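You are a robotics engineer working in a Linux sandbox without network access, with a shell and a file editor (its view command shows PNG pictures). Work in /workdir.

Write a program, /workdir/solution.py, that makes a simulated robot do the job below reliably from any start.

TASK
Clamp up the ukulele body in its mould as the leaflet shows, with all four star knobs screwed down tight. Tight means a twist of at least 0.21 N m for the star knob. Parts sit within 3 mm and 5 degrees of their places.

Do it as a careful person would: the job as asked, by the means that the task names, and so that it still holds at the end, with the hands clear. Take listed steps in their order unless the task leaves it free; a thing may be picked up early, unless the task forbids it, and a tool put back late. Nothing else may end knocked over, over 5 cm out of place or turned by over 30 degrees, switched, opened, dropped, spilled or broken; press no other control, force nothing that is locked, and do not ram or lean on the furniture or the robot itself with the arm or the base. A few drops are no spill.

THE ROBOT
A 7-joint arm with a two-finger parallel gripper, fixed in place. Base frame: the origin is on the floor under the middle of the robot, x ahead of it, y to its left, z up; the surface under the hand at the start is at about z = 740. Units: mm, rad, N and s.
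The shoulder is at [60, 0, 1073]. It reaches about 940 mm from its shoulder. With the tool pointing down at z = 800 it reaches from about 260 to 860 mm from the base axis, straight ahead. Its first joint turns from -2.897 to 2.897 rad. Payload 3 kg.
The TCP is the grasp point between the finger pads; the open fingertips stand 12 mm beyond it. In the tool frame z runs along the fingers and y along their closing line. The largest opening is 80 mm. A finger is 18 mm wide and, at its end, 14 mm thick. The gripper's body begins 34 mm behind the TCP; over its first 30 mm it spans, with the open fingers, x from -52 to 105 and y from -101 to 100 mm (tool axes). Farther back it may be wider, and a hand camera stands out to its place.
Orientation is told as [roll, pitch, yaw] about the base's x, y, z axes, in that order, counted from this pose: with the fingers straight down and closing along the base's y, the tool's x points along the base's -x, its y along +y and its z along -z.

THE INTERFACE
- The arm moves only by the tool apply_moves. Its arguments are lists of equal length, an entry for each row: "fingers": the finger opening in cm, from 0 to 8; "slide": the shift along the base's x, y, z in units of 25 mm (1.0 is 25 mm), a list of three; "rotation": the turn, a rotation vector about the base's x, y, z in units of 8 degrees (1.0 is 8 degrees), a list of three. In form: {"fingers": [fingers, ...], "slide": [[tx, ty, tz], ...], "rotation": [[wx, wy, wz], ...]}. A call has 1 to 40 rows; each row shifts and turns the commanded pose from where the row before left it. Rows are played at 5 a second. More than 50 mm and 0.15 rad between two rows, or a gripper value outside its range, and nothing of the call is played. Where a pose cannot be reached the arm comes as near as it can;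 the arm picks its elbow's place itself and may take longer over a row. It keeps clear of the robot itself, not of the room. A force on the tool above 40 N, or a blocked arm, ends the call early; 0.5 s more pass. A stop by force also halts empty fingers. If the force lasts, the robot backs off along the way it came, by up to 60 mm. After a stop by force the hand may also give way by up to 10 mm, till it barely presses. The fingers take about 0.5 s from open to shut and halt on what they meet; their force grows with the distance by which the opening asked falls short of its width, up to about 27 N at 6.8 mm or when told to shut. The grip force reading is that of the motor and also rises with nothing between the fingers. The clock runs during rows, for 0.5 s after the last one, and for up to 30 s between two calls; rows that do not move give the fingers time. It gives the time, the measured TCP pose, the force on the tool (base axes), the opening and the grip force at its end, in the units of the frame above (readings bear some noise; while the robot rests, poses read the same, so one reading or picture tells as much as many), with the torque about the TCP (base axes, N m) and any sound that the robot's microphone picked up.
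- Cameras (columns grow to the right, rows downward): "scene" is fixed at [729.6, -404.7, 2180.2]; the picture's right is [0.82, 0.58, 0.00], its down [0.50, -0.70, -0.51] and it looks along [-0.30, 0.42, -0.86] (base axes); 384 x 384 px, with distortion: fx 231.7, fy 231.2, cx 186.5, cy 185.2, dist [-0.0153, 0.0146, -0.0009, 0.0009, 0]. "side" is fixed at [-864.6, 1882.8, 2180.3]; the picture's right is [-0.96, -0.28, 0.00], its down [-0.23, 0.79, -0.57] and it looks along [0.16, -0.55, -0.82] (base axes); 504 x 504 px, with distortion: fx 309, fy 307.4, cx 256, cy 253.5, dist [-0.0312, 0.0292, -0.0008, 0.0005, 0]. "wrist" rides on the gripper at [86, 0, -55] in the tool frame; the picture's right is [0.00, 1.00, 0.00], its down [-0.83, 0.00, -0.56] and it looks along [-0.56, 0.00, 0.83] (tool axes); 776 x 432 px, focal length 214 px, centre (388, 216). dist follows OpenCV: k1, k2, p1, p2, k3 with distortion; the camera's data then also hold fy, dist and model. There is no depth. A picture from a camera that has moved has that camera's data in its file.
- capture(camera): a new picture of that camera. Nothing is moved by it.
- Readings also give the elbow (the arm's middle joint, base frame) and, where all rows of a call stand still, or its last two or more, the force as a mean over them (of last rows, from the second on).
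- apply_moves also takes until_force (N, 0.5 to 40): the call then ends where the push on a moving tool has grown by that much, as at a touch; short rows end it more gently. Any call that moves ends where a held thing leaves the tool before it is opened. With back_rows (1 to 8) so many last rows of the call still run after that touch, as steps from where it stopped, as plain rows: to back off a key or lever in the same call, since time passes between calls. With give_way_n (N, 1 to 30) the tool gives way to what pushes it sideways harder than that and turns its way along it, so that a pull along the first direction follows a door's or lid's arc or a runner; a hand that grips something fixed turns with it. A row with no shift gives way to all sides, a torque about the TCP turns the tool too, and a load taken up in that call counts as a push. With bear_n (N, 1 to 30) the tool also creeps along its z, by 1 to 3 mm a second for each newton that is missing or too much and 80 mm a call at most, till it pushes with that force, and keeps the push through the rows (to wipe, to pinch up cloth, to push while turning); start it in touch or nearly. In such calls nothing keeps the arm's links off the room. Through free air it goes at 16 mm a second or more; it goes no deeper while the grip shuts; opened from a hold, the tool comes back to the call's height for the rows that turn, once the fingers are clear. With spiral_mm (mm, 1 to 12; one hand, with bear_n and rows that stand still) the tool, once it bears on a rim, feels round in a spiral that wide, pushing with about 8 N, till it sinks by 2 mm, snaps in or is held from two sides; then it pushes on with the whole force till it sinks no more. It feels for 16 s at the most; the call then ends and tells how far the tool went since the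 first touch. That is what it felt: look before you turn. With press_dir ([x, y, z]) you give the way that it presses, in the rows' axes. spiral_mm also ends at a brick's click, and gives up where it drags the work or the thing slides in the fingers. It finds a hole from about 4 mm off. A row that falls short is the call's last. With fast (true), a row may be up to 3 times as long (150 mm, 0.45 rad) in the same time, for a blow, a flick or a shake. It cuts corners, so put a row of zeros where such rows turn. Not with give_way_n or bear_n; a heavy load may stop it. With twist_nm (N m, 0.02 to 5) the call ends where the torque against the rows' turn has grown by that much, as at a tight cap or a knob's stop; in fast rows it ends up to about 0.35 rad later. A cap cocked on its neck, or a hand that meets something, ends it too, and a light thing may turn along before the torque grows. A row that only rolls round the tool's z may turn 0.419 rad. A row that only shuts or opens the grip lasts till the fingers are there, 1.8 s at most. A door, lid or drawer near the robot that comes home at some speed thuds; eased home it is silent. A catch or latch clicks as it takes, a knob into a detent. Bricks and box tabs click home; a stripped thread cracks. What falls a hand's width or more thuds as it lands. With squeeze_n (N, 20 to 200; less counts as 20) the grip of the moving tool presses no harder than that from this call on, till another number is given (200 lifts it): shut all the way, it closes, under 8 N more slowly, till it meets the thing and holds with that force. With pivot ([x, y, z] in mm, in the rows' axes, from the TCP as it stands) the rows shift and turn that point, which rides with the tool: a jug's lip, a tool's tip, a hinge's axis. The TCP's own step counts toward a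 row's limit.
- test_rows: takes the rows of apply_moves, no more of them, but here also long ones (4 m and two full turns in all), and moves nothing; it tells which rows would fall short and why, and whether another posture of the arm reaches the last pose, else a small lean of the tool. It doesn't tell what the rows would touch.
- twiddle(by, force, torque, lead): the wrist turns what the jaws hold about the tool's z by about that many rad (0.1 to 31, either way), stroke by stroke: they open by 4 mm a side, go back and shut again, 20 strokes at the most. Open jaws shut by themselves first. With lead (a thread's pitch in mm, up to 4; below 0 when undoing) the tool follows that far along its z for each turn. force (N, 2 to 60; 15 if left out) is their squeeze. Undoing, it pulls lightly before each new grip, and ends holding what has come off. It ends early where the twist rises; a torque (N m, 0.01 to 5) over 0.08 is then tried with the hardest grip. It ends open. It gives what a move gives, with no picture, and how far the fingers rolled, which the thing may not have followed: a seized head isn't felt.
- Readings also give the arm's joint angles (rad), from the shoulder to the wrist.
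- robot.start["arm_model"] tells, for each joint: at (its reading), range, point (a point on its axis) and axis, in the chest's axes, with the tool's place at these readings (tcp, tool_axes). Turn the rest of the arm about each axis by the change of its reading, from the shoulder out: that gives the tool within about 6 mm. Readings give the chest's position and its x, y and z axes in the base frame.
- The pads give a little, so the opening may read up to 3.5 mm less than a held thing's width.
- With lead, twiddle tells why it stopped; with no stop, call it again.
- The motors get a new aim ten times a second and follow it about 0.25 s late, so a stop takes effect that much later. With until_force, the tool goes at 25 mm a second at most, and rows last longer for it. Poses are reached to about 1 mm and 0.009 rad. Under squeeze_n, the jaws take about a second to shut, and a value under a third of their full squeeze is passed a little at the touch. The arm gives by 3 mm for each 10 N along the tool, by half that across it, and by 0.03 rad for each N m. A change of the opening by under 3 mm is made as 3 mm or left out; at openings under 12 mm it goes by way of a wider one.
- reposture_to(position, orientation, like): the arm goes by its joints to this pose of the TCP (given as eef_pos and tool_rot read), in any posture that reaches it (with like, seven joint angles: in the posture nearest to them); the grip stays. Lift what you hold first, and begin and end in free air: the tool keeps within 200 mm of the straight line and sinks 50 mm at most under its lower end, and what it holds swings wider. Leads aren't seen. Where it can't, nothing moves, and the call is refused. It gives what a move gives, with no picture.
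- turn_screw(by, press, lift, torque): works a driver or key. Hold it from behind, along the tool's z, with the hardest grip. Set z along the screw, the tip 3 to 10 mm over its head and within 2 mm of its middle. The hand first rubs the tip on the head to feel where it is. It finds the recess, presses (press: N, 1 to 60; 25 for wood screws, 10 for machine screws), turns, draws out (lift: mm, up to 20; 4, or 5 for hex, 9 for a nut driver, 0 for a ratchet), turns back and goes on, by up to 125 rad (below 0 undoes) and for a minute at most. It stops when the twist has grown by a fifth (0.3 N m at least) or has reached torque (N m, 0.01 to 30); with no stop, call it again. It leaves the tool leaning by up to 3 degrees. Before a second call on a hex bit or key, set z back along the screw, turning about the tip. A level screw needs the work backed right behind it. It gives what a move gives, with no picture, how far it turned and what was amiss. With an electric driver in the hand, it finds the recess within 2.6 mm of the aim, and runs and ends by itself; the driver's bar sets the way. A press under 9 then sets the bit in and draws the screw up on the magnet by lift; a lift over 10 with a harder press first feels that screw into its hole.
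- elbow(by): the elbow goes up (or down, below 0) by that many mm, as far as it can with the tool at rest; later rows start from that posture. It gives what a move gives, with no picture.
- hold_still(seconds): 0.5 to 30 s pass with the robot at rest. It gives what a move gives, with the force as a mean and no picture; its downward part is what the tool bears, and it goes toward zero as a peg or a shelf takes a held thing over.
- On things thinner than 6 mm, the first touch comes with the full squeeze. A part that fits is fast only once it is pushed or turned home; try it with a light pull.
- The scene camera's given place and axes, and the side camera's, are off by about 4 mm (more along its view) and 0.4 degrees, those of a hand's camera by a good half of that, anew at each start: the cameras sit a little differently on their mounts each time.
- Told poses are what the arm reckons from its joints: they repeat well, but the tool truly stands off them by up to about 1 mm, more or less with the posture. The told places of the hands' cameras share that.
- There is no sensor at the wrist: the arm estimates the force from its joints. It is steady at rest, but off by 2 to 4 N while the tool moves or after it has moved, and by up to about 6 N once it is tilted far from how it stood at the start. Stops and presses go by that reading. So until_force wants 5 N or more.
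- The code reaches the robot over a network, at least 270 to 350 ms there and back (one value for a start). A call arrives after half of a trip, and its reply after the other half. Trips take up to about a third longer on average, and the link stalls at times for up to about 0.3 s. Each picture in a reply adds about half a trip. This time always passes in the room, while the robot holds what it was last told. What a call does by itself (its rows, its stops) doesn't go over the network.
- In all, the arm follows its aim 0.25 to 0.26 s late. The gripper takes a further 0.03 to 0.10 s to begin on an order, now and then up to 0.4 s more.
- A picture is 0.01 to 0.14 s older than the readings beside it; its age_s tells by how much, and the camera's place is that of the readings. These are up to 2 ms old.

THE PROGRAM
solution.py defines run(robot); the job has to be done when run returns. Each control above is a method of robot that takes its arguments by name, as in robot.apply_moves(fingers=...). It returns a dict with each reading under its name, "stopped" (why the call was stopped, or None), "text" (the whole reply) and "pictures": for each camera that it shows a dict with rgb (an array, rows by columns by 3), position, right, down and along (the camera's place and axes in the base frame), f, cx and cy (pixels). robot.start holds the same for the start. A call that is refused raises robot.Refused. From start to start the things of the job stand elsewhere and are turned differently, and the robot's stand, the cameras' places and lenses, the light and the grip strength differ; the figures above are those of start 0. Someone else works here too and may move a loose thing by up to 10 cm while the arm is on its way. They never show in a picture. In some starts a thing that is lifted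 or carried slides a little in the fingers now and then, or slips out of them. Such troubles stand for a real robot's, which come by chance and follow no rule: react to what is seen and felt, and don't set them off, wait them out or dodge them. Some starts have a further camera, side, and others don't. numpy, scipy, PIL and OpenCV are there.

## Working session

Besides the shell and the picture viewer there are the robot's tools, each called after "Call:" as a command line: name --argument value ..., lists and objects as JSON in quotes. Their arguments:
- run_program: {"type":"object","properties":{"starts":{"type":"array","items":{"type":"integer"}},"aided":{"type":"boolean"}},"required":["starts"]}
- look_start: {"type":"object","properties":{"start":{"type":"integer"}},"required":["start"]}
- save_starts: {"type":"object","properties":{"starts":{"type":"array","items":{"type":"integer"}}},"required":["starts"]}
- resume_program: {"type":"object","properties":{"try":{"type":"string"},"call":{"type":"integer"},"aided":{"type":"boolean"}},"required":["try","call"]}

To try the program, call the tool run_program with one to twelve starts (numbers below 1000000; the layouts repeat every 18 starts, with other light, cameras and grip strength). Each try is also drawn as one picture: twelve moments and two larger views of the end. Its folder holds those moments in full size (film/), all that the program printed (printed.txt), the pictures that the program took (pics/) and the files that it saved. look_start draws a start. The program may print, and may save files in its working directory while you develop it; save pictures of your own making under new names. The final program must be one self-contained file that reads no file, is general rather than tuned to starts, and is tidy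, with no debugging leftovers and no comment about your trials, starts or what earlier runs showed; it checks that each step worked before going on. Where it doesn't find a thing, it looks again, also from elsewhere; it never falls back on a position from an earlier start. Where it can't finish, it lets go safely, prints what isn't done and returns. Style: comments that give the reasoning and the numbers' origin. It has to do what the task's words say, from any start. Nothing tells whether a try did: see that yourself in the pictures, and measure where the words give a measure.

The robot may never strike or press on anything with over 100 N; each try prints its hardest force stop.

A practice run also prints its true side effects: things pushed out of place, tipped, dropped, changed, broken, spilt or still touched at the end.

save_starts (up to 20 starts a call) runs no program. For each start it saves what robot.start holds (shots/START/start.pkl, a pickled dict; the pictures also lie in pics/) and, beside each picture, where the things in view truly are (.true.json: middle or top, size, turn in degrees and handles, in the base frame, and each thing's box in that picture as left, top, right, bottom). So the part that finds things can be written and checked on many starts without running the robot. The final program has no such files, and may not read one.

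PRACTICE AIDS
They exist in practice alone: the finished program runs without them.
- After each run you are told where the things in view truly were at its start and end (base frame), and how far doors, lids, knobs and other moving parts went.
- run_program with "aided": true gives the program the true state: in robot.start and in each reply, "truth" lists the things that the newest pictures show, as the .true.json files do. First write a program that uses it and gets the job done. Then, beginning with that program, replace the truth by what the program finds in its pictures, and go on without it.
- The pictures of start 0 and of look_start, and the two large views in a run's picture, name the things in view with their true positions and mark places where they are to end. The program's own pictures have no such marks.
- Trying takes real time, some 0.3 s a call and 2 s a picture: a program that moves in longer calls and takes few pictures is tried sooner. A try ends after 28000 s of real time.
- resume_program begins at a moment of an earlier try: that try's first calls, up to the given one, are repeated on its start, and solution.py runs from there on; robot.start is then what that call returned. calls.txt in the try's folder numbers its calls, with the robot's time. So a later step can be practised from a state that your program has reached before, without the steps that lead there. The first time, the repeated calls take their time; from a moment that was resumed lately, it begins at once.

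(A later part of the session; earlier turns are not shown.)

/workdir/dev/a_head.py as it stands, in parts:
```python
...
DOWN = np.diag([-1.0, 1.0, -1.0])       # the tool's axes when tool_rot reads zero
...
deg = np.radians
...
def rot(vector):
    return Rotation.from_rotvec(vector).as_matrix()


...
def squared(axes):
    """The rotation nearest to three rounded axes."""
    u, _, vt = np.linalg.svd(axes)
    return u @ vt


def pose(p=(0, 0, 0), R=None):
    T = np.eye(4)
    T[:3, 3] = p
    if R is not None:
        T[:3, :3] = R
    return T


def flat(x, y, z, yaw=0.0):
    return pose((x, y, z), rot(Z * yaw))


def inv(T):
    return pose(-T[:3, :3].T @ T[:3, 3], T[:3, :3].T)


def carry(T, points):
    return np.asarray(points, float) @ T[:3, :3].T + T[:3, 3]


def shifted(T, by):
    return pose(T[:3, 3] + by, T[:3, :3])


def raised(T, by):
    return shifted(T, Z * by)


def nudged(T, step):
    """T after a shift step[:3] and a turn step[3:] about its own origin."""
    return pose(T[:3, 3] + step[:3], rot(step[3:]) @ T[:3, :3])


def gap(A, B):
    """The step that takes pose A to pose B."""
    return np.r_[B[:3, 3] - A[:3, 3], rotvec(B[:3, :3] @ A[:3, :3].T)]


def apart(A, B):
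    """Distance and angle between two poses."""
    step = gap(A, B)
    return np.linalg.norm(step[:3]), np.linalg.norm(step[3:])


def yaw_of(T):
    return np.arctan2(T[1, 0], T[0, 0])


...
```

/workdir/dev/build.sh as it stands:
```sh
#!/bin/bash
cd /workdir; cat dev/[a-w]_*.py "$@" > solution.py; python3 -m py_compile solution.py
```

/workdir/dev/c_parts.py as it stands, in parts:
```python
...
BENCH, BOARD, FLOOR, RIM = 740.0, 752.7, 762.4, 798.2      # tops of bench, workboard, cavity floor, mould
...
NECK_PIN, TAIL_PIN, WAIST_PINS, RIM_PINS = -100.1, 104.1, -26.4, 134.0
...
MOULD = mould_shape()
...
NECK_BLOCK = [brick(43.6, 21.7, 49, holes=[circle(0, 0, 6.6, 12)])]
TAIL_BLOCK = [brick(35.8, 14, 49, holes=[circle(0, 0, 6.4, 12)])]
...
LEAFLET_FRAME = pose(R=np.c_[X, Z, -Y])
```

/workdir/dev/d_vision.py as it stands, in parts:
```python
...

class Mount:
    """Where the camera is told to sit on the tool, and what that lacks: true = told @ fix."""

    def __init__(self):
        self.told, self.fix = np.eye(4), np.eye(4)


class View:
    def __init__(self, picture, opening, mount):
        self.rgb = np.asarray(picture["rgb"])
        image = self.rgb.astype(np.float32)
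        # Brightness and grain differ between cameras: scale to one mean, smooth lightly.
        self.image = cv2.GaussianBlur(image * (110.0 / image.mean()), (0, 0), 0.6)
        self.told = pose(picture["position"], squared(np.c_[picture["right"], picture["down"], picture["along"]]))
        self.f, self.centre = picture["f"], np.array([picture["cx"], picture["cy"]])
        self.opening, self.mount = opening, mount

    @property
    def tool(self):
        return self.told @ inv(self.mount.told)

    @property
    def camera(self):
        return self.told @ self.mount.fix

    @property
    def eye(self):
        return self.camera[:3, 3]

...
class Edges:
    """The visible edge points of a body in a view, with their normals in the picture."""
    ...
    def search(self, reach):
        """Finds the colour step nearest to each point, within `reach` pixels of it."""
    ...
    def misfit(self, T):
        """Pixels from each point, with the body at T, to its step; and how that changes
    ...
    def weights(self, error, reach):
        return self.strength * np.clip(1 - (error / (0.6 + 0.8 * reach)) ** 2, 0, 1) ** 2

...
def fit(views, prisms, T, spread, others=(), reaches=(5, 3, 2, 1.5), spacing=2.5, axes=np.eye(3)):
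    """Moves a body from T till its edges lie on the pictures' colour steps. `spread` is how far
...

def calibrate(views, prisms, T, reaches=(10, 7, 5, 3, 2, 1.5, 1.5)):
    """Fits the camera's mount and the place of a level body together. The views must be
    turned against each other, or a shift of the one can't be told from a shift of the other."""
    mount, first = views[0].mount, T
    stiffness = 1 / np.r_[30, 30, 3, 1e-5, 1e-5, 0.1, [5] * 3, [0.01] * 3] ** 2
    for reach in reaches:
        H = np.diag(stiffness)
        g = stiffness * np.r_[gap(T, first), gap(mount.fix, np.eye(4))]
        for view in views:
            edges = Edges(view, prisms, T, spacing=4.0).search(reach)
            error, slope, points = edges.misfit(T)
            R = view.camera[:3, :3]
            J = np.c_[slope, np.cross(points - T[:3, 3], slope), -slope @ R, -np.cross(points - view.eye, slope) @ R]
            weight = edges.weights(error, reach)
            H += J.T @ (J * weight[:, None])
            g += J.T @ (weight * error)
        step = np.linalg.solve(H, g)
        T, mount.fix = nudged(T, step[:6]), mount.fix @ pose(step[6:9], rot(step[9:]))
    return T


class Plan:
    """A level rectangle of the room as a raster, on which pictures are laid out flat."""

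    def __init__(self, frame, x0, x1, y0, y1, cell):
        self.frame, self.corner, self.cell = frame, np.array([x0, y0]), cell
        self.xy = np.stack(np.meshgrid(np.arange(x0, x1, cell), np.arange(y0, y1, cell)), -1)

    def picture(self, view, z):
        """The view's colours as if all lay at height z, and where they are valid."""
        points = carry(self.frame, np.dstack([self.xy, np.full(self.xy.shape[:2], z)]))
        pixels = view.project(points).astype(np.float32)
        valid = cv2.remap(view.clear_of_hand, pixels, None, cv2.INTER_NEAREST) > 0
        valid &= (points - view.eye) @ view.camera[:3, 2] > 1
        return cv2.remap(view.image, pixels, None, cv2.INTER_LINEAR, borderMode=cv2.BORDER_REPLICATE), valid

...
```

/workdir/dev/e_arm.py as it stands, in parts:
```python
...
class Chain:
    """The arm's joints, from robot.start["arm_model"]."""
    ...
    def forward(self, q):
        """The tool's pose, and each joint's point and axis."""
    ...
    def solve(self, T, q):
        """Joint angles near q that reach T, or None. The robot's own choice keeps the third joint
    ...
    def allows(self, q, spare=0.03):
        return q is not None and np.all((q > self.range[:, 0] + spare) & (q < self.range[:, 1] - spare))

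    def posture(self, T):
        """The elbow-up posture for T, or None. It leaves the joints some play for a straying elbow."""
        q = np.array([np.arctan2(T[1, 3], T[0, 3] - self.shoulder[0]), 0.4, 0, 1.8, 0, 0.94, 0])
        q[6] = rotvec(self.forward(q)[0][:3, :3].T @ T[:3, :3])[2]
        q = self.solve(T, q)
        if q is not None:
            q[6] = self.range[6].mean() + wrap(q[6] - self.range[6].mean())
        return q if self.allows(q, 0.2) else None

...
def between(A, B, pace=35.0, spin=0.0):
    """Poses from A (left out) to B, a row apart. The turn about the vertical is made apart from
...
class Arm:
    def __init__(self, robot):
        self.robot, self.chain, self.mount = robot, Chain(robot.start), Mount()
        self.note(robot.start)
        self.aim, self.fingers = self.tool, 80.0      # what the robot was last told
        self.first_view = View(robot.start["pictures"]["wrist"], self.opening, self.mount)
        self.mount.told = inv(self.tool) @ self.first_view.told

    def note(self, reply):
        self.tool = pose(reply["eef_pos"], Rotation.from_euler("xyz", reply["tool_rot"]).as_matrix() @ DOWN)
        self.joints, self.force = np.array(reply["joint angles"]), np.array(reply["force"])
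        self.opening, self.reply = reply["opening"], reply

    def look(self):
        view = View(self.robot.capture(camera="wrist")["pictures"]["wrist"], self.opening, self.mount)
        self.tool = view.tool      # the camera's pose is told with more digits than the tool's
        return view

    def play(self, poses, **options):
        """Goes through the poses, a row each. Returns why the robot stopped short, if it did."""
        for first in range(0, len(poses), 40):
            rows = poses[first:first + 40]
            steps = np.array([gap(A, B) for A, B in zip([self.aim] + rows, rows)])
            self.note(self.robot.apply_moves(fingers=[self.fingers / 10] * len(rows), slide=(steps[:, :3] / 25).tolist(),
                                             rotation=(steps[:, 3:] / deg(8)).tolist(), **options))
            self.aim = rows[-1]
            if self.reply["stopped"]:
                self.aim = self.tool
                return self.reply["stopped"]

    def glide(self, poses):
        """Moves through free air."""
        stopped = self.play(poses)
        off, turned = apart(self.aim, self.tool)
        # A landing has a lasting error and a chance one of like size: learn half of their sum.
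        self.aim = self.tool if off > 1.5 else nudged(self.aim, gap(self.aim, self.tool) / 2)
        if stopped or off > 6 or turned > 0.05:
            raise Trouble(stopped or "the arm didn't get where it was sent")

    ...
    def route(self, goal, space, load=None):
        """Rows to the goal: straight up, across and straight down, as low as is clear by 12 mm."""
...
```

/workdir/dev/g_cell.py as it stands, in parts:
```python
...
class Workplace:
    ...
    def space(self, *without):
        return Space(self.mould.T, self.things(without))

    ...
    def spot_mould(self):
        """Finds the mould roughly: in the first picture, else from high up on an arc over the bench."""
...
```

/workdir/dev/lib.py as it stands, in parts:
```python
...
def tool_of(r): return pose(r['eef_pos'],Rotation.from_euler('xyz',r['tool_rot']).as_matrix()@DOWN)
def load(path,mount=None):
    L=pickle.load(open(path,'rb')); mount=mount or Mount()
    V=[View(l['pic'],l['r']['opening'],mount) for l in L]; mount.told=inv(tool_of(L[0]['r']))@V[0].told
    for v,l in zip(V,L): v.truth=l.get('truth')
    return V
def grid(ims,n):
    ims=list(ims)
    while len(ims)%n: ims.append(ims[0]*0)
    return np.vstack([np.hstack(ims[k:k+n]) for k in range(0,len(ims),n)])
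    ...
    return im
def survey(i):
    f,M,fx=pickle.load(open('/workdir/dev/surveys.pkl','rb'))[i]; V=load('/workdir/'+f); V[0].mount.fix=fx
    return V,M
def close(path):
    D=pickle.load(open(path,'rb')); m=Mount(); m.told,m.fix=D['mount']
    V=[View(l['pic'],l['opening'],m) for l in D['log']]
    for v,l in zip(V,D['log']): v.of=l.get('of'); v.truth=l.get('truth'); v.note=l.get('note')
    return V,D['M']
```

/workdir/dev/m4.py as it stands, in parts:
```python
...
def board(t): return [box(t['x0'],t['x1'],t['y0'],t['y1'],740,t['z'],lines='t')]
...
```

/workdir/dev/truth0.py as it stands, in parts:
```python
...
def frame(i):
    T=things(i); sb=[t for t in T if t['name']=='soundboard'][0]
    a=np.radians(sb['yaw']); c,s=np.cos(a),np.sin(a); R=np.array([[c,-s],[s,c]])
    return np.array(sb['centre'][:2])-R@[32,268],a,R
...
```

View /workdir/v/a.png

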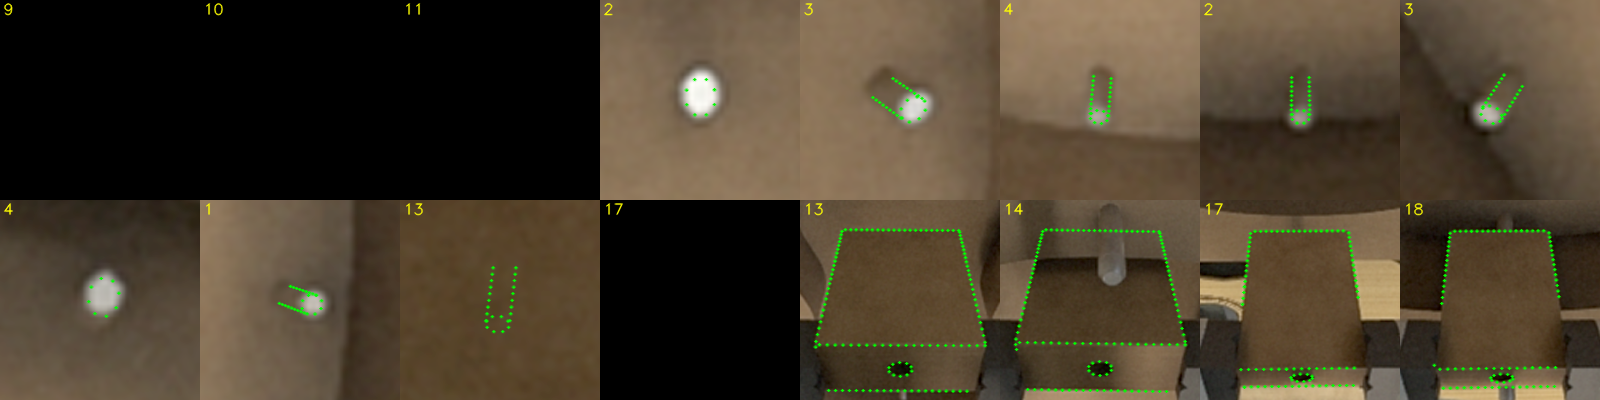

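```bash
cd /workdir; cat > dev/t9.py <<'E'
exec(open('/workdir/dev/lib.py').read())
V,M=close('runs/013_start12/close.pkl'); m=V[0].mount
for k,sh,y in ((13,NECK_BLOCK,NECK_PIN),(14,NECK_BLOCK,NECK_PIN),(17,TAIL_BLOCK,TAIL_PIN),(18,TAIL_BLOCK,TAIL_PIN)):
    v=V[k]; T,s=fit([v],MOULD,M,[2,2,1,.005,.005,.01],reaches=(3,2,1.5,1.5),spacing=2)
    B=v.tool@pose((0,0,22),DOWN@rot(Z*np.pi/2))
    B,s=max((fit([v],sh,shifted(B,v.tool[:3,0]*d),(3,1,2,.03,.06,.03),reaches=(6,4,2.5,1.5),spacing=1.5,axes=v.tool[:3,:3]) for d in (-4.5,0,4.5)),key=lambda x:x[1])
    print(k,'tool',(inv(M)@v.tool)[:3,3],(inv(M)@v.tool)[:3,1],'held',(inv(v.tool)@B)[:3,3],'mould at pin',carry(inv(M)@T,[0,y,776]))
E
python3 dev/t9.py
```

```text
13 tool [   1.95 -100.57  871.32] [-1.  0. -0.] held [-0.15  1.11 22.3 ] mould at pin [  -0.25 -100.33  776.34]
14 tool [   3.   -101.1   822.97] [-1.   -0.02  0.  ] held [-0.13  1.11 22.38] mould at pin [  -0.42 -100.65  775.95]
17 tool [  2.4  100.69 870.92] [-1.  0. -0.] held [-0.11  0.59 22.33] mould at pin [  0.61 104.82 776.24]
18 tool [  4.19  99.   823.19] [-1.   -0.02  0.02] held [ 1.05  0.66 21.33] mould at pin [  0.57 104.43 776.31]
```

```bash
cd /workdir; cat > dev/t10.py <<'E'
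exec(open('/workdir/dev/lib.py').read())
S=pickle.load(open('dev/surveys.pkl','rb'))
for i in (12,0,5):
    L=pickle.load(open(S[i][0],'rb')); V=load(S[i][0]); ch=Chain(pickle.load(open(f'shots/{i}/start.pkl','rb')))
    B=[inv(tool_of(l['r']))@v.told for l,v in zip(L,V)]
    print(i,B[0][:3,3],L[0]['r']['eef_pos'],L[0]['r']['tool_rot'],L[3]['r']['tool_rot'])
    for k in (1,2,3,4,5,9,12): print('  ',k,gap(B[0],B[k])*[1,1,1,57,57,57],'fk',gap(tool_of(L[k]['r']),ch.forward(np.array(L[k]['r']['joint angles']))[0])*[1,1,1,57,57,57])
E
python3 dev/t10.py
```

```text
12 [ 84.45   0.92 -55.62] [318.9, -279.9, 1025.6] [0.0, 0.001, 0.005] [0.003, 0.298, 1.409]
   1 [ 1.4  -0.37 -0.41 -0.11 -0.13 -0.06] fk [-0.03  0.03 -0.55  0.03  0.1  -0.03]
   2 [ 0.32 -0.05 -0.2  -0.03 -0.08 -0.09] fk [-0.17  0.24 -0.19  0.02  0.06 -0.01]
   3 [ 0.77 -1.85 -0.23 -0.06 -0.02  0.23] fk [-0.03  0.24 -0.44  0.01  0.09 -0.07]
   4 [ 1.05  0.03 -0.36 -0.07  0.18 -0.15] fk [-0.12  0.52 -0.17  0.07  0.06 -0.01]
   5 [ 0.29  0.1   0.23 -0.1  -0.11  0.18] fk [ 0.51 -0.89  0.07 -0.01 -0.11 -0.13]
   9 [-0.1   0.03 -0.42  0.16 -0.06  0.08] fk [-0.18  0.02 -0.6   0.05  0.08 -0.04]
   12 [ 0.53 -1.61 -0.65 -0.13 -0.26  0.06] fk [-0.04  0.14 -0.19  0.02 -0.03 -0.02]
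0 [ 86.4  -0.4 -55.3] [445.1, -192.6, 1045.7] [0.0, 0.0, 0.0] [0.005, 0.302, 1.406]
   1 [ 0.26 -0.41  0.32 -0.08  0.06 -0.02] fk [ 0.1  -0.31 -0.15 -0.05  0.06 -0.05]
   2 [ 0.67 -0.28  0.41 -0.06 -0.05 -0.09] fk [-0.14  0.46 -0.37 -0.07  0.08  0.11]
   3 [ 0.03  1.54  0.22 -0.09  0.11  0.12] fk [-0.06 -0.2  -0.21  0.03 -0.01  0.05]
   4 [ 0.32 -0.67  0.45 -0.06 -0.09 -0.23] fk [ 0.39 -0.51  0.3  -0.01 -0.15 -0.12]
   5 [ 0.34 -0.02  0.24 -0.1  -0.11  0.11] fk [ 0.35 -0.92 -0.26 -0.05 -0.06 -0.05]
   9 [ 1.24 -0.89  0.74  0.09  0.    0.16] fk [-0.26  0.4  -0.76  0.    0.06  0.  ]
   12 [ 0.45  0.86  0.17  0.    0.05 -0.04] fk [-0.6   0.33 -0.46 -0.04 -0.02  0.01]
5 [ 84.7   0.5 -55.3] [237.2, 345.6, 1054.3] [0.0, 0.0, 0.0] [-0.002, 0.3, 2.185]
   1 [ 0.    0.36 -0.01  0.01 -0.11  0.27] fk [ 0.91 -0.14  0.51  0.1  -0.02 -0.12]
   2 [ 0.24 -0.86  0.04 -0.05 -0.14 -0.03] fk [ 0.21 -0.04 -0.58  0.01  0.02 -0.  ]
   3 [ 1.08 -1.27  0.29 -0.08 -0.06  0.09] fk [ 0.17  0.33  0.14 -0.05  0.03  0.02]
   4 [ 0.51 -0.4  -0.2  -0.02  0.04 -0.17] fk [-0.38  0.49 -0.01  0.01  0.01  0.05]
   5 [ 0.19 -0.85  0.23 -0.1   0.03  0.14] fk [ 0.34 -0.22 -0.04 -0.06  0.02 -0.03]
   9 [ 0.87 -0.58 -0.31  0.12 -0.01  0.16] fk [ 0.12  1.3   0.64  0.08 -0.02  0.09]
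   12 [ 1.11 -1.77  0.4  -0.09 -0.1  -0.01] fk [ 0.03  0.25  0.13 -0.    0.02  0.07]
```

```bash
cd /workdir; cat > dev/t11.py <<'E'
exec(open('/workdir/dev/lib.py').read())
from scipy.optimize import least_squares
S=pickle.load(open('dev/surveys.pkl','rb')); R={}
def handeye(tools,cams,B0,M0):
    def res(x):
        B=B0@pose(x[:3],rot(x[3:6])); M=nudged(M0,x[6:])
        return np.concatenate([gap(t@B,M@c)*[1,1,1,200,200,200] for t,c in zip(tools,cams)])
    s=least_squares(res,np.zeros(12)); r=s.fun.reshape(-1,6)
    return np.sqrt(np.mean(r**2,0)*len(r)/(len(r)-2)),s.x,r
V=load('runs/004_start0/scan.pkl'); V[0].mount.fix=pickle.load(open('dev/fix0.pkl','rb'))
sets=[(0,'runs/004_start0/scan.pkl',V,flat(427.19,19.32,0))]+[(i,S[i][0])+survey(i) for i in (12,5,0,3,16)]
for i,f,V,M in sets:
    L=pickle.load(open(f,'rb')); ch=Chain(pickle.load(open(f'shots/{i}/start.pkl','rb')))
    cams,idx=[],[]
    for k,v in enumerate(V):
        e=Edges(v,MOULD,M,spacing=2)
        if len(e.local)<520: continue
        T,s=fit([v],MOULD,M,[9,9,9,.05,.05,.05],reaches=(4,3,2,1.5,1.5),spacing=2)
        if s>.9: cams.append(pose((0,0,-RIM))@inv(T)@v.camera); idx.append(k)
    B0=V[0].mount.told@V[0].mount.fix; M0=M@pose((0,0,RIM))
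    print(i,len(idx))
    for name,tools in (('pic',[V[k].tool for k in idx]),('eef',[tool_of(L[k]['r']) for k in idx]),('fk',[ch.forward(np.array(L[k]['r']['joint angles']))[0] for k in idx])):
        rms,x,r=handeye(tools,cams,B0,M0); print('   ',name,rms,'M',M0[:3,3]+x[6:9],np.degrees(x[9:]),'cam',(B0@pose(x[:3]))[:3,3])
E
python3 dev/t11.py
```

```text
0 15
    pic [0.19 0.17 0.18 0.16 0.14 0.08] M [427.1   19.63 799.31] [-0.03 -0.03  0.01] cam [ 84.6    0.43 -50.65]
    eef [0.21 0.19 0.2  0.2  0.2  0.21] M [428.09  20.22 799.05] [-0.   -0.    0.01] cam [ 83.4    0.85 -51.03]
    fk [0.41 0.4  0.4  0.21 0.37 0.3 ] M [428.03  20.32 798.47] [ 0.01  0.01 -0.04] cam [ 83.11   0.96 -50.54]
12 9
    pic [0.33 0.52 0.34 0.43 0.23 0.29] M [429.83 -29.45 799.71] [ 0.03 -0.01  0.05] cam [ 87.31   2.05 -56.13]
    eef [0.47 0.71 0.36 0.7  0.4  0.43] M [428.6  -30.15 798.64] [-0.    0.06 -0.01] cam [ 88.37   1.45 -55.18]
    fk [0.62 0.75 0.44 0.66 0.42 0.3 ] M [428.67 -29.99 798.78] [-0.01  0.07 -0.01] cam [ 88.51   1.58 -55.47]
5 9
    pic [0.35 0.3  0.28 0.29 0.24 0.17] M [360.4  317.72 796.2 ] [ 0.01 -0.01 -0.04] cam [ 83.47   1.13 -54.49]
    eef [0.49 0.46 0.32 0.48 0.54 0.42] M [359.84 317.45 795.45] [ 0.03 -0.02 -0.04] cam [ 84.21   0.63 -53.66]
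    fk [0.6  0.48 0.46 0.47 0.45 0.33] M [360.03 317.69 795.61] [ 0.01 -0.03 -0.04] cam [ 84.07   0.99 -53.86]
0 7
    pic [0.15 0.31 0.19 0.23 0.13 0.15] M [427.03  19.47 798.54] [-0.03 -0.01  0.07] cam [ 83.55   0.35 -50.7 ]
    eef [0.31 0.45 0.22 0.83 0.48 0.45] M [428.03  19.83 797.06] [-0.   -0.02  0.08] cam [ 82.6    0.63 -49.33]
    fk [0.4  0.69 0.31 0.74 0.33 0.68] M [428.16  19.41 798.44] [-0.05 -0.05  0.02] cam [ 83.1    0.5  -50.58]
3 9
    pic [0.49 0.61 0.32 0.44 0.31 0.15] M [429.05  69.93 798.51] [ 0.01 -0.04  0.09] cam [ 82.43  -1.   -54.87]
    eef [0.54 0.87 0.44 0.81 0.29 0.42] M [428.14  69.99 797.68] [-0.04 -0.07  0.08] cam [ 83.68  -0.57 -54.08]
    fk [0.64 0.78 0.6  0.8  0.31 0.36] M [428.37  70.27 797.89] [-0.03 -0.12  0.13] cam [ 83.75  -0.53 -54.4 ]
16 8
    pic [0.29 0.7  0.33 0.35 0.5  0.15] M [479.01  69.42 793.79] [-0.03 -0.08  0.22] cam [ 79.54   0.53 -49.49]
    eef [0.29 1.08 0.48 0.68 0.69 0.46] M [478.49  70.15 793.41] [ 0.02 -0.05  0.18] cam [ 80.24   0.86 -48.98]
    fk [0.42 1.07 0.79 0.73 0.78 0.49] M [478.44  70.22 795.04] [ 0.02 -0.09  0.13] cam [ 80.93   0.69 -50.46]
```

```bash
cd /workdir; cat > dev/x5.py <<'E'
import pickle
def run(robot):
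    w=Workplace(robot); arm=w.arm; w.mould.T=w.board.T=M=w.spot_mould(); w.leaflet.T=M@flat(250,0,BENCH)@LEAFLET_FRAME
    L=[]; rng=np.random.default_rng(0)
    strip=lambda r:{k:v for k,v in r.items() if k!='pictures'}
    def go(rows,pic=True,tag=''):
        arm.play(rows); a=strip(arm.reply)
        b=strip(robot.hold_still(seconds=0.5)); c=strip(robot.hold_still(seconds=1.0)); arm.note(c)
        L.append(dict(aim=arm.aim,a=a,b=b,r=c,tag=tag,pic=robot.capture(camera='wrist')['pictures']['wrist'] if pic else None))
    for x,y,z,yaw,pitch in ((70,0,1010,0,0),(20,0,930,0,.45),(0,0,930,1.57,0),(0,0,930,2.8,0),(0,0,930,-1.4,0),(0,0,880,0,0),(0,-100,880,1.57,0),(0,100,880,1.57,0),(0,100,880,-1.57,0),(0,50,880,3.1,0),(100,56,890,0,0),(-100,56,890,3.1,0),(-100,-74,890,2,0),(0,0,900,1.57,.4),(0,0,900,-1.57,-.4)):
        go(arm.route(M@pose((x,y,z),rot(Z*yaw)@rot(Y*pitch)@DOWN),w.space()),tag='view')
    go(arm.route(M@pose((0,0,900),DOWN),w.space()),False,'start')
    for size in (0.3,0.6,1.0,1.5,3):
        for k in range(8): go([shifted(arm.aim,size*(X,Y,-X,-Y)[k//2])],False,size)
    for k in range(8): go(between(arm.aim,raised(arm.aim,(-8,8)[k%2]),2.5),False,'updown')
    for k in range(8): go([nudged(arm.aim,np.r_[0,0,0,0,0,(.004,-.004)[k//4]])],False,'yaw')
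    pickle.dump(dict(L=L,M=M,start=strip(robot.start),pic0=robot.start['pictures']['wrist']),open('exp.pkl','wb'))
E
dev/build.sh dev/x5.py
```

```text
(no output)
```

Call:
run_program --starts '[12,5]' --aided true

```text
start 12: the program crashed; ended at 94 s after 44 calls; force stops 0; side effects: none; picture: runs/014_start12/film.png
truly, at the start (base frame, mm): bent side middle [427.0, -372.0, 778.0], turned -180.0 degrees; bent side middle [427.0, -257.0, 778.0], turned -180.0 degrees; neck block middle [590.0, -294.0, 778.0], turned -102.0 degrees; tail block middle [680.0, -428.0, 765.0], turned -90.0 degrees; waist spreader middle [658.0, -340.0, 765.0], turned 27.0 degrees; medium brace middle [575.0, -458.0, 766.0], turned -90.0 degrees; short brace middle [575.0, -375.0, 766.0], turned 0.0 degrees; long brace middle [395.0, -458.0, 766.0], turned -90.0 degrees; soundboard middle [460.0, 238.0, 768.0], turned 0.0 degrees; clamp bar middle [585.0, -30.0, 787.0], turned 0.0 degrees; clamp bar middle [637.0, -30.0, 787.0], turned 0.0 degrees; thick washer middle [440.0, 352.0, 764.0], turned -90.0 degrees; thick washer middle [510.0, 352.0, 764.0], turned -90.0 degrees; thick washer middle [580.0, 352.0, 764.0], turned -90.0 degrees; star knob middle [459.0, 392.0, 762.0], turned -88.0 degrees; star knob middle [348.0, 411.0, 762.0], turned -100.0 degrees
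truly, at the end (base frame, mm): bent side middle [427.0, -372.0, 778.0], turned -180.0 degrees; bent side middle [427.0, -257.0, 778.0], turned -180.0 degrees; neck block middle [590.0, -294.0, 778.0], turned -102.0 degrees; tail block middle [680.0, -428.0, 765.0], turned -90.0 degrees; waist spreader middle [658.0, -340.0, 765.0], turned 27.0 degrees; medium brace middle [575.0, -458.0, 766.0], turned -90.0 degrees; short brace middle [575.0, -375.0, 766.0], turned 0.0 degrees; long brace middle [395.0, -458.0, 766.0], turned -90.0 degrees; soundboard middle [460.0, 238.0, 768.0], turned 0.0 degrees; clamp bar middle [585.0, -30.0, 787.0], turned 0.0 degrees; clamp bar middle [637.0, -30.0, 787.0], turned 0.0 degrees; thick washer middle [510.0, 352.0, 764.0], turned -90.0 degrees; thick washer middle [580.0, 352.0, 764.0], turned -90.0 degrees; star knob middle [459.0, 392.0, 762.0], turned -88.0 degrees; star knob middle [348.0, 411.0, 762.0], turned -100.0 degrees; star knob middle [551.0, 452.0, 749.0], turned -11.0 degrees
Traceback (most recent call last):
  File "solution.py", line 1070, in run
    go(arm.route(M@pose((x,y,z),rot(Z*yaw)@rot(Y*pitch)@DOWN),w.space()),tag='view')
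    ~~^^^^^^^^^^^^^^^^^^^^^^^^^^^^^^^^^^^^^^^^^^^^^^^^^^^^^^^^^^^^^^^^^^^^^^^^^^^^^^
  File "solution.py", line 1066, in go
    arm.play(rows); a=strip(arm.reply)
    ~~~~~~~~^^^^^^
  File "solution.py", line 793, in play
    for first in range(0, len(poses), 40):
                          ~~~^^^^^^^
TypeError: object of type 'NoneType' has no len()

start 5: the program crashed; ended at 91 s after 44 calls; force stops 0; side effects: none; picture: runs/014_start5/film.png
truly, at the start (base frame, mm): bent side middle [601.0, 74.0, 778.0], turned -135.0 degrees; bent side middle [519.0, 155.0, 778.0], turned -135.0 degrees; neck block middle [647.0, 343.0, 778.0], turned 142.0 degrees; tail block middle [809.0, 247.0, 747.0], turned 126.0 degrees; waist spreader middle [749.0, 294.0, 760.0], turned 159.0 degrees; medium brace middle [766.0, 118.0, 766.0], turned -45.0 degrees; short brace middle [707.0, 177.0, 766.0], turned 45.0 degrees; long brace middle [639.0, -9.0, 766.0], turned -45.0 degrees; soundboard middle [192.0, 529.0, 768.0], turned 45.0 degrees; clamp bar middle [470.0, 428.0, 787.0], turned 45.0 degrees; clamp bar middle [507.0, 465.0, 787.0], turned 45.0 degrees; thick washer middle [98.0, 595.0, 764.0], turned -45.0 degrees; thick washer middle [147.0, 645.0, 764.0], turned -45.0 degrees; thick washer middle [197.0, 694.0, 764.0], turned -45.0 degrees; star knob middle [-47.0, 594.0, 753.0], turned 43.0 degrees; star knob middle [37.0, 606.0, 762.0], turned -45.0 degrees
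truly, at the end (base frame, mm): bent side middle [601.0, 74.0, 778.0], turned -135.0 degrees; bent side middle [519.0, 155.0, 778.0], turned -135.0 degrees; neck block middle [647.0, 343.0, 778.0], turned 142.0 degrees; tail block middle [809.0, 247.0, 747.0], turned 126.0 degrees; waist spreader middle [749.0, 294.0, 760.0], turned 159.0 degrees; medium brace middle [766.0, 118.0, 766.0], turned -45.0 degrees; short brace middle [707.0, 177.0, 766.0], turned 45.0 degrees; long brace middle [639.0, -9.0, 766.0], turned -45.0 degrees; soundboard middle [192.0, 529.0, 768.0], turned 45.0 degrees; clamp bar middle [470.0, 428.0, 787.0], turned 45.0 degrees; clamp bar middle [507.0, 465.0, 787.0], turned 45.0 degrees; thick washer middle [147.0, 645.0, 764.0], turned -45.0 degrees; thick washer middle [197.0, 694.0, 764.0], turned -45.0 degrees; star knob middle [-47.0, 594.0, 753.0], turned 43.0 degrees; star knob middle [37.0, 606.0, 762.0], turned -45.0 degrees; star knob middle [-75.0, 560.0, 749.0], turned 171.0 degrees
Traceback (most recent call last):
  File "solution.py", line 1070, in run
    go(arm.route(M@pose((x,y,z),rot(Z*yaw)@rot(Y*pitch)@DOWN),w.space()),tag='view')
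    ~~^^^^^^^^^^^^^^^^^^^^^^^^^^^^^^^^^^^^^^^^^^^^^^^^^^^^^^^^^^^^^^^^^^^^^^^^^^^^^^
  File "solution.py", line 1066, in go
    arm.play(rows); a=strip(arm.reply)
    ~~~~~~~~^^^^^^
  File "solution.py", line 793, in play
    for first in range(0, len(poses), 40):
                          ~~~^^^^^^^
TypeError: object of type 'NoneType' has no len()
```

```bash
cd /workdir; python3 - <<'E'
p='/workdir/dev/e_arm.py'; s=open(p).read()
s=s.replace("return q if self.allows(q, 0.2) else None","return q if self.allows(q, np.r_[[0.04] * 6, 0.2]) else None")
s=s.replace("It leaves the joints some play for a straying elbow.","It leaves the last joint some play for a straying elbow.")
open(p,'w').write(s)
p='/workdir/dev/x5.py'; s=open(p).read()
s=s.replace("        arm.play(rows); a=","        if rows is None: return print('skip')\n        arm.play(rows); a=")
open(p,'w').write(s)
E
dev/build.sh dev/x5.py; cat > dev/t5.py <<'E'
exec(open('/workdir/dev/lib.py').read())
ch=Chain(pickle.load(open('shots/0/start.pkl','rb')))
for yaw in (0,1.57,3.1,-1.57): print(ch.posture(pose((325,26,850),rot(Z*yaw)@DOWN)),ch.posture(pose((325,26,900),rot(Z*yaw)@DOWN)))
E
python3 dev/t5.py
```

```text
None None
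None None
None None
None None
```

Call:
run_program --starts '[12]'

```text
start 12: the program ran to its end; ended at 354 s after 219 calls; force stops 0; side effects: none; picture: runs/015_start12/film.png
truly, at the start (base frame, mm): bent side middle [427.0, -372.0, 778.0], turned -180.0 degrees; bent side middle [427.0, -257.0, 778.0], turned -180.0 degrees; neck block middle [590.0, -294.0, 778.0], turned -102.0 degrees; tail block middle [680.0, -428.0, 765.0], turned -90.0 degrees; waist spreader middle [658.0, -340.0, 765.0], turned 27.0 degrees; medium brace middle [575.0, -458.0, 766.0], turned -90.0 degrees; short brace middle [575.0, -375.0, 766.0], turned 0.0 degrees; long brace middle [395.0, -458.0, 766.0], turned -90.0 degrees; soundboard middle [460.0, 238.0, 768.0], turned 0.0 degrees; clamp bar middle [585.0, -30.0, 787.0], turned 0.0 degrees; clamp bar middle [637.0, -30.0, 787.0], turned 0.0 degrees; thick washer middle [440.0, 352.0, 764.0], turned -90.0 degrees; thick washer middle [510.0, 352.0, 764.0], turned -90.0 degrees; thick washer middle [580.0, 352.0, 764.0], turned -90.0 degrees; star knob middle [459.0, 392.0, 762.0], turned -88.0 degrees; star knob middle [348.0, 411.0, 762.0], turned -100.0 degrees
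truly, at the end (base frame, mm): bent side middle [427.0, -372.0, 778.0], turned -180.0 degrees; bent side middle [427.0, -257.0, 778.0], turned -180.0 degrees; neck block middle [590.0, -294.0, 778.0], turned -102.0 degrees; tail block middle [680.0, -428.0, 765.0], turned -90.0 degrees; waist spreader middle [658.0, -340.0, 765.0], turned 27.0 degrees; medium brace middle [575.0, -458.0, 766.0], turned -90.0 degrees; short brace middle [575.0, -375.0, 766.0], turned 0.0 degrees; long brace middle [395.0, -458.0, 766.0], turned -90.0 degrees; soundboard middle [460.0, 238.0, 768.0], turned 0.0 degrees; clamp bar middle [585.0, -30.0, 787.0], turned 0.0 degrees; clamp bar middle [637.0, -30.0, 787.0], turned 0.0 degrees; thick washer middle [440.0, 352.0, 764.0], turned -90.0 degrees; thick washer middle [510.0, 352.0, 764.0], turned -90.0 degrees; thick washer middle [580.0, 352.0, 764.0], turned -90.0 degrees; star knob middle [459.0, 392.0, 762.0], turned -88.0 degrees; star knob middle [348.0, 411.0, 762.0], turned -100.0 degrees
skip
skip
skip
```

```bash
cd /workdir; cat > dev/t12.py <<'E'
exec(open('/workdir/dev/lib.py').read())
from scipy.optimize import least_squares
D=pickle.load(open('runs/015_start12/exp.pkl','rb')); L=D['L']; ch=Chain(D['start']); U=np.array([1,1,1,1e3,1e3,1e3])
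for l in L[:12]: print('a',gap(l['aim'],tool_of(l['a']))*U,'b',gap(l['aim'],tool_of(l['b']))*U,'c-b',np.abs(gap(tool_of(l['b']),tool_of(l['r']))*U).max().round(1),np.array(l['a']['force']),np.array(l['r']['force']))
import itertools as it
for tag,g in it.groupby(L[13:],key=lambda l:l['tag']):
    g=list(g); print(tag,' '.join(str((gap(l['aim'],tool_of(l['r']))*U)[[0,1,2,5]].round(1).tolist()).replace(' ','') for l in g))
m=Mount(); v0=View(D['pic0'],80,m); m.told=inv(tool_of(D['start']))@v0.told
Ls=[l for l in L if l['pic']]; V=[View(l['pic'],80,m) for l in Ls]; M=calibrate(V,MOULD,D['M'])
cams=[pose((0,0,-RIM))@inv(fit([v],MOULD,M,[9,9,9,.05,.05,.05],reaches=(4,3,2,1.5,1.5),spacing=2)[0])@v.camera for v in V]
def handeye(tools,cams,B0,M0):
    def res(x):
        B=B0@pose(x[:3],rot(x[3:6])); M=nudged(M0,x[6:])
        return np.concatenate([gap(t@B,M@c)*[1,1,1,200,200,200] for t,c in zip(tools,cams)])
    s=least_squares(res,np.zeros(12)); r=s.fun.reshape(-1,6)
    return np.sqrt(np.mean(r**2,0)*len(r)/(len(r)-2)),s.x,r
B0=m.told@m.fix; M0=M@pose((0,0,RIM))
for name,tools in (('pic',[v.tool for v in V]),('a',[tool_of(l['a']) for l in Ls]),('rest',[tool_of(l['r']) for l in Ls]),('fk',[ch.forward(np.array(l['r']['joint angles']))[0] for l in Ls]),('aim',[l['aim'] for l in Ls])):
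    rms,x,r=handeye(tools,cams,B0,M0); print('   ',name,rms,'M',M0[:3,3]+x[6:9],np.degrees(x[9:]),'cam',(B0@pose(x[:3]))[:3,3])
print(np.array([gap(tool_of(l['r']),v.tool)*U for l,v in zip(Ls,V)]).T)
E
python3 dev/t12.py
```

```text
a [-0.08  0.29 -0.18 -2.02  2.99 -1.48] b [-0.18  0.09  0.02 -0.01  1.   -1.48] c-b 0.1 [-2.4  0.8  0.1] [-2.4  0.8  0.2]
a [ 0.32 -0.08  0.02 -2.71  1.99 -2.17] b [ 0.22 -0.18 -0.08 -1.8  -0.01 -2.61] c-b 0.0 [-2.1  1.1 -0.9] [-2.3  1.8 -0.7]
a [ 1.02  0.15 -0.18  4.04 -4.97  3.51] b [ 0.92  0.05 -0.28  4.03 -4.97  1.51] c-b 0.0 [-2.6  0.7 -0.4] [-2.6  0.7 -0.2]
a [ 1.02 -0.15 -0.38 -0.99 -2.83 -3.48] b [ 1.02 -0.15 -0.48 -0.99 -2.83 -5.48] c-b 0.1 [-2.   0.5 -0.8] [-2.1  0.6 -0.7]
a [-0.18  0.05 -0.28 -1.62 -2.32  0.52] b [-0.18  0.05 -0.38 -1.61 -2.32  2.52] c-b 0.0 [ 0.9  0.6 -0.6] [ 1.   0.6 -0.6]
a [ 0.82 -0.15 -0.18  4.    0.03  0.52] b [ 0.82 -0.15  0.02  4.    0.02 -1.48] c-b 0.1 [-3.2  0.   1.7] [-3.1 -0.1  1.5]
a [ 1.47  0.14  0.22  1.98  4.01 -0.47] b [ 1.47  0.14  0.22  1.98  4.01 -2.47] c-b 0.0 [-0.9  0.5 -1.4] [-0.9  0.4 -1.4]
a [ 1.16  0.55 -0.48 -0.02  4.   -2.48] b [ 1.06  0.25 -0.48 -0.02  4.   -2.48] c-b 0.1 [-1.3  0.8 -0.9] [-1.4  0.9 -0.9]
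a [ 0.76  0.05 -0.08 -0.   -0.    1.52] b [ 0.86  0.05 -0.08 -0.   -0.    3.52] c-b 0.0 [-1.5 -1.5 -0.9] [-1.5 -1.5 -0.9]
a [ 1.04 -0.95 -0.08  4.13  3.86  3.51] b [ 1.04 -0.95  0.02  4.1   2.86 -0.48] c-b 0.1 [-3.   0.6 -0.3] [-3.   0.6 -0.2]
a [-0.12 -1.   -0.08  2.    0.02  3.52] b [-0.02 -1.    0.12  2.    0.02  5.52] c-b 0.1 [-2.4  1.3  0.7] [-2.4  1.3  0.8]
a [ 0.52 -0.95  0.02 -0.   -0.    6.52] b [ 0.62 -0.85  0.02 -0.   -0.    6.52] c-b 0.0 [-0.3  1.7 -0.4] [-0.4  1.8 -0.4]
0.3 [0.3,-1.0,0.4,2.5] [0.0,-1.0,0.4,2.5] [0.0,-1.3,0.4,2.5] [0.0,-1.6,0.4,2.5] [0.3,-1.6,0.4,2.5] [0.6,-1.7,0.4,2.5] [0.6,-1.3,0.4,2.5] [0.6,-1.0,0.4,2.5]
0.6 [0.0,-1.0,0.4,2.5] [0.5,-1.2,0.4,2.5] [0.7,-0.8,0.3,2.5] [0.7,-1.4,0.3,2.5] [0.2,-1.1,0.3,2.5] [0.8,-1.1,0.3,2.5] [0.8,-0.5,0.3,2.5] [0.6,-1.2,0.4,2.5]
1.0 [0.6,-1.2,0.2,2.5] [0.9,-1.2,0.2,2.5] [0.8,-1.2,0.2,2.5] [0.9,-1.2,0.3,2.5] [0.9,-1.2,0.5,2.5] [1.0,-1.0,0.2,2.5] [0.7,-1.2,0.3,2.5] [0.9,-1.2,0.3,2.5]
1.5 [0.4,-1.3,0.3,2.5] [0.8,-1.4,0.5,2.5] [1.1,-1.3,0.5,2.5] [0.9,-1.3,0.5,2.5] [1.1,-1.5,0.4,2.5] [0.4,-1.2,0.4,2.5] [0.1,-0.8,0.3,2.5] [0.2,-0.6,0.4,2.5]
3 [0.1,-0.8,0.2,2.5] [0.5,-1.1,0.2,2.5] [0.6,-1.2,0.0,2.5] [0.5,-1.3,0.1,2.5] [0.3,-1.3,-0.3,2.5] [0.4,-1.0,-0.2,2.5] [0.5,-1.1,0.0,2.5] [0.0,-1.2,-0.2,2.5]
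updown [0.8,-1.1,-0.1,2.5] [0.1,-1.3,-0.2,2.5] [0.4,-1.1,-0.2,2.5] [0.2,-1.0,-0.2,2.5] [0.1,-1.0,-0.2,2.5] [0.9,-1.0,-0.4,2.5] [0.7,-1.0,0.1,2.5] [0.7,-0.7,-0.1,2.5]
yaw [0.7,-0.7,-0.1,-1.5] [0.7,-0.7,-0.1,2.5] [0.7,-0.7,-0.1,-1.5] [0.7,-0.7,-0.1,3.5] [0.7,-0.7,-0.1,7.5] [0.7,-0.7,-0.1,2.5] [0.7,-0.7,-0.1,6.5] [0.7,-0.7,-0.1,2.5]
    pic [0.13 0.19 0.18 0.21 0.15 0.12] M [429.53 -28.98 799.96] [ 0.06  0.04 -0.02] cam [ 87.7    2.11 -56.06]
    a [0.18 0.37 0.18 0.24 0.24 0.33] M [428.17 -29.94 799.05] [-0.    0.08  0.09] cam [ 88.87   1.06 -55.18]
    rest [0.19 0.32 0.15 0.22 0.21 0.16] M [428.11 -30.03 798.83] [0.01 0.05 0.03] cam [ 88.83   1.12 -54.96]
    fk [0.34 0.26 0.41 0.25 0.3  0.15] M [428.33 -30.06 798.62] [-0.01  0.05  0.01] cam [ 88.78   1.04 -54.74]
    aim [0.42 0.63 0.29 0.34 0.5  0.72] M [427.49 -29.86 798.36] [-0.02  0.05 -0.02] cam [ 89.06   1.01 -54.28]
[[ 0.38 -0.11  2.35  2.79  0.43  0.22  2.1   2.6   0.42  2.64  0.22  2.39]
 [-0.22  0.07 -0.15  1.44  1.8  -0.12 -0.13 -0.43  1.83  2.06  0.05 -0.34]
 [-0.03  0.71  0.13  0.   -0.24  0.38 -0.04  0.26  0.16 -0.11  0.28  0.44]
 [-0.5  -0.2   1.23  2.07  0.85  0.21  0.09  2.09  1.5   1.17 -0.77  2.7 ]
 [ 0.3  -0.38 -1.05 -1.11  1.43 -1.15 -2.57 -2.8   1.25  0.49 -1.2  -0.45]
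 [ 0.06  1.17  0.01  1.2  -0.16  0.58  0.87  1.    0.05  1.87 -0.06 -0.2 ]]
```

```bash
cd /workdir
python3 - <<'E'
p='/workdir/dev/d_vision.py'; s=open(p).read()
a=s.index("class Mount:"); b=s.index("    @property\n    def eye")
s=s[:a]+'''class Mount:
    """The camera's pose on the tool. It starts as told and is then calibrated."""

    def __init__(self, picture, tool):
        self.T = inv(tool) @ pose(picture["position"], squared(np.c_[picture["right"], picture["down"], picture["along"]]))


class View:
    """A picture of the hand's camera, placed by the tool's reading: the camera's own told place
    is off by a further millimetre or two in the room's frame."""

    def __init__(self, picture, tool, opening, mount):
        self.rgb = np.asarray(picture["rgb"])
        image = self.rgb.astype(np.float32)
        # Brightness and grain differ between cameras: scale to one mean, smooth lightly.
        self.image = cv2.GaussianBlur(image * (110.0 / image.mean()), (0, 0), 0.6)
        self.f, self.centre = picture["f"], np.array([picture["cx"], picture["cy"]])
        self.tool, self.opening, self.mount = tool, opening, mount

    @property
    def camera(self):
        return self.tool @ self.mount.T

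'''+s[b:]
a=s.index("def calibrate("); b=s.index("class Plan:")
s=s[:a]+'''def calibrate(views, prisms, T, reaches=(10, 7, 5, 3, 2, 1.5, 1.5)):
    """Fits the camera's mount together with the place of a level body of known height. The views
    must be turned against each other, or a shift of the one can't be told from one of the other."""
    mount, T = views[0].mount, flat(T[0, 3], T[1, 3], 0, yaw_of(T))
    damping = 1 / np.r_[30, 30, 1e-5, 1e-5, 1e-5, 0.1, [5] * 3, [0.01] * 3] ** 2
    for reach in reaches:
        H, g = np.diag(damping), 0
        for view in views:
            edges = Edges(view, prisms, T, spacing=4.0).search(reach)
            error, slope, points = edges.misfit(T)
            R = view.camera[:3, :3]
            J = np.c_[slope, np.cross(points - T[:3, 3], slope), -slope @ R, -np.cross(points - view.eye, slope) @ R]
            weight = edges.weights(error, reach)
            H += J.T @ (J * weight[:, None])
            g += J.T @ (weight * error)
        step = np.linalg.solve(H, g)
        T, mount.T = nudged(T, step[:6]), mount.T @ pose(step[6:9], rot(step[9:]))
    return T


'''+s[b:]
open(p,'w').write(s)

p='/workdir/dev/e_arm.py'; s=open(p).read()
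s=s.replace('''        self.robot, self.chain, self.mount = robot, Chain(robot.start), Mount()
''','''        self.robot, self.chain = robot, Chain(robot.start)
''')
s=s.replace('''        self.first_view = View(robot.start["pictures"]["wrist"], self.opening, self.mount)
        self.mount.told = inv(self.tool) @ self.first_view.told
''','''        picture = robot.start["pictures"]["wrist"]
        self.mount = Mount(picture, self.tool)
        self.first_view = View(picture, self.tool, self.opening, self.mount)
''')
a=s.index("    def look(self):"); b=s.index("    def play(")
s=s[:a]+'''    def rest(self):
        """Waits for the arm to settle: the wrist still turns a little after a move's reply."""
        self.note(self.robot.hold_still(seconds=0.5))

    def look(self):
        self.rest()
        return View(self.robot.capture(camera="wrist")["pictures"]["wrist"], self.tool, self.opening, self.mount)

'''+s[b:]
s=s.replace('''        stopped = self.play(poses)
        off, turned = apart(self.aim, self.tool)
        # A landing has a lasting error and a chance one of like size: learn half of their sum.
        self.aim = self.tool if off > 1.5 else nudged(self.aim, gap(self.aim, self.tool) / 2)
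''','''        stopped = self.play(poses + poses[-1:] * 2)
        off, turned = apart(self.aim, self.tool)
        # A landing has a lasting error of up to 1.5 mm and a chance one of 0.3 mm. Later steps
        # are counted from where the arm truly got, less some of the chance.
        self.aim = nudged(self.aim, gap(self.aim, self.tool) * (1 if off > 0.8 else 0.6))
''')
open(p,'w').write(s)

p='/workdir/dev/lib.py'; s=open(p).read()
a=s.index("def load("); b=s.index("def grid(")
s=s[:a]+'''def load(path):
    L=pickle.load(open(path,'rb')); mount=Mount(L[0]['pic'],tool_of(L[0]['r']))
    V=[View(l['pic'],tool_of(l['r']),l['r']['opening'],mount) for l in L]
    for v,l in zip(V,L): v.truth=l.get('truth')
    return V
'''+s[b:]
a=s.index("def survey(")
s=s[:a]+'''def survey(i):
    f,M,T=pickle.load(open('/workdir/dev/surveys.pkl','rb'))[i]; V=load('/workdir/'+f); V[0].mount.T=T
    return V,M
def close(path):
    D=pickle.load(open(path,'rb')); m=Mount(D['log'][0]['pic'],np.eye(4)); m.T=D['mount']
    V=[View(l['pic'],l['tool'],l['opening'],m) for l in D['log']]
    for v,l in zip(V,D['log']): v.__dict__.update({k:x for k,x in l.items() if k not in('pic','tool','opening')})
    return V,D['M']
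'''
open(p,'w').write(s)
E
cat > dev/t1.py <<'E'
exec(open('/workdir/dev/lib.py').read())
S=pickle.load(open('dev/surveys.pkl','rb')); out={}
for i,(f,M,_) in sorted(S.items()):
    V=load(f); M0=pickle.load(open(f,'rb'))[1]['M']; M=calibrate(V[1:],MOULD,M0); out[i]=(f,M,V[0].mount.T)
    print(i,gap(M0,M)[[0,1,5]]*[1,1,57.3],V[0].mount.T[:3,3],end=' | ')
pickle.dump(out,open('dev/surveys.pkl','wb'))
E
python3 dev/t1.py
cat > dev/x5.py <<'E'
def run(robot):
    arm=Arm(robot); np.set_printoptions(precision=2,suppress=True,linewidth=200)
    def go(T,pace=30):
        s=arm.play(between(arm.aim,T,pace)); print(T[:3,3],s and s[:60],gap(T,arm.tool)*[1,1,1,57,57,57],arm.joints)
    go(pose((420,26,950),DOWN)); go(pose((325,26,900),DOWN)); go(pose((325,26,885),rot(Z*1.57)@DOWN)); go(pose((325,26,885),rot(Z*3.1)@DOWN));go(pose((325,26,885),rot(Z*1.2)@DOWN));go(pose((325,26,885),rot(Z*-1.4)@DOWN))
    go(pose((325,-104,885),DOWN)); go(pose((530,-104,885),DOWN));go(pose((325,-20,885),DOWN)); go(pose((530,-104,950),DOWN))
    R=rot(Z*.6)@rot(Y*-deg(45))@DOWN
    for r in (700,900,920,930,940,950): go(pose(np.array([60,0,850])+r*np.array([np.cos(.6),np.sin(.6),0]),R),15)
E
dev/build.sh dev/x5.py
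```

```text
0 [-0.22  0.04  0.02] [ 82.68   0.95 -50.19] | 1 [-0.06  0.81  0.  ] [ 82.88   0.95 -53.27] | 2 [ 0.13 -0.12  0.06] [ 84.77   1.13 -52.32] | 3 [-0.41  0.17  0.06] [ 84.72  -0.81 -53.62] | 4 [-0.51  0.    0.07] [ 87.16  -1.91 -53.32] | 5 [ 0.57  0.34 -0.04] [ 85.09   1.07 -55.85] | 6 [-0.35  0.07  0.05] [ 86.37   3.16 -54.65] | 7 [-0.44  0.73  0.04] [ 85.69  -0.78 -54.98] | 8 [-0.12  0.61 -0.  ] [ 87.63   2.35 -60.32] | 9 [-1.21  0.15 -0.05] [ 85.5    0.62 -54.29] | 10 [-0.1   0.59  0.11] [ 86.07   0.73 -58.45] | 11 [-0.28  0.48 -0.04] [ 86.36   0.54 -54.06] | 12 [ 0.3  -0.15 -0.15] [ 88.98   1.2  -53.82] | 13 [ 0.09 -0.13 -0.03] [ 86.05  -0.05 -54.32] | 14 [-0.32 -0.32 -0.  ] [ 87.13   0.16 -54.12] | 15 [-0.35  0.34 -0.  ] [ 86.46  -1.33 -53.44] | 16 [0.23 0.62 0.06] [ 81.44   1.66 -53.58] | 17 [0.33 0.44 0.01] [ 85.72   1.36 -56.59] | 
```

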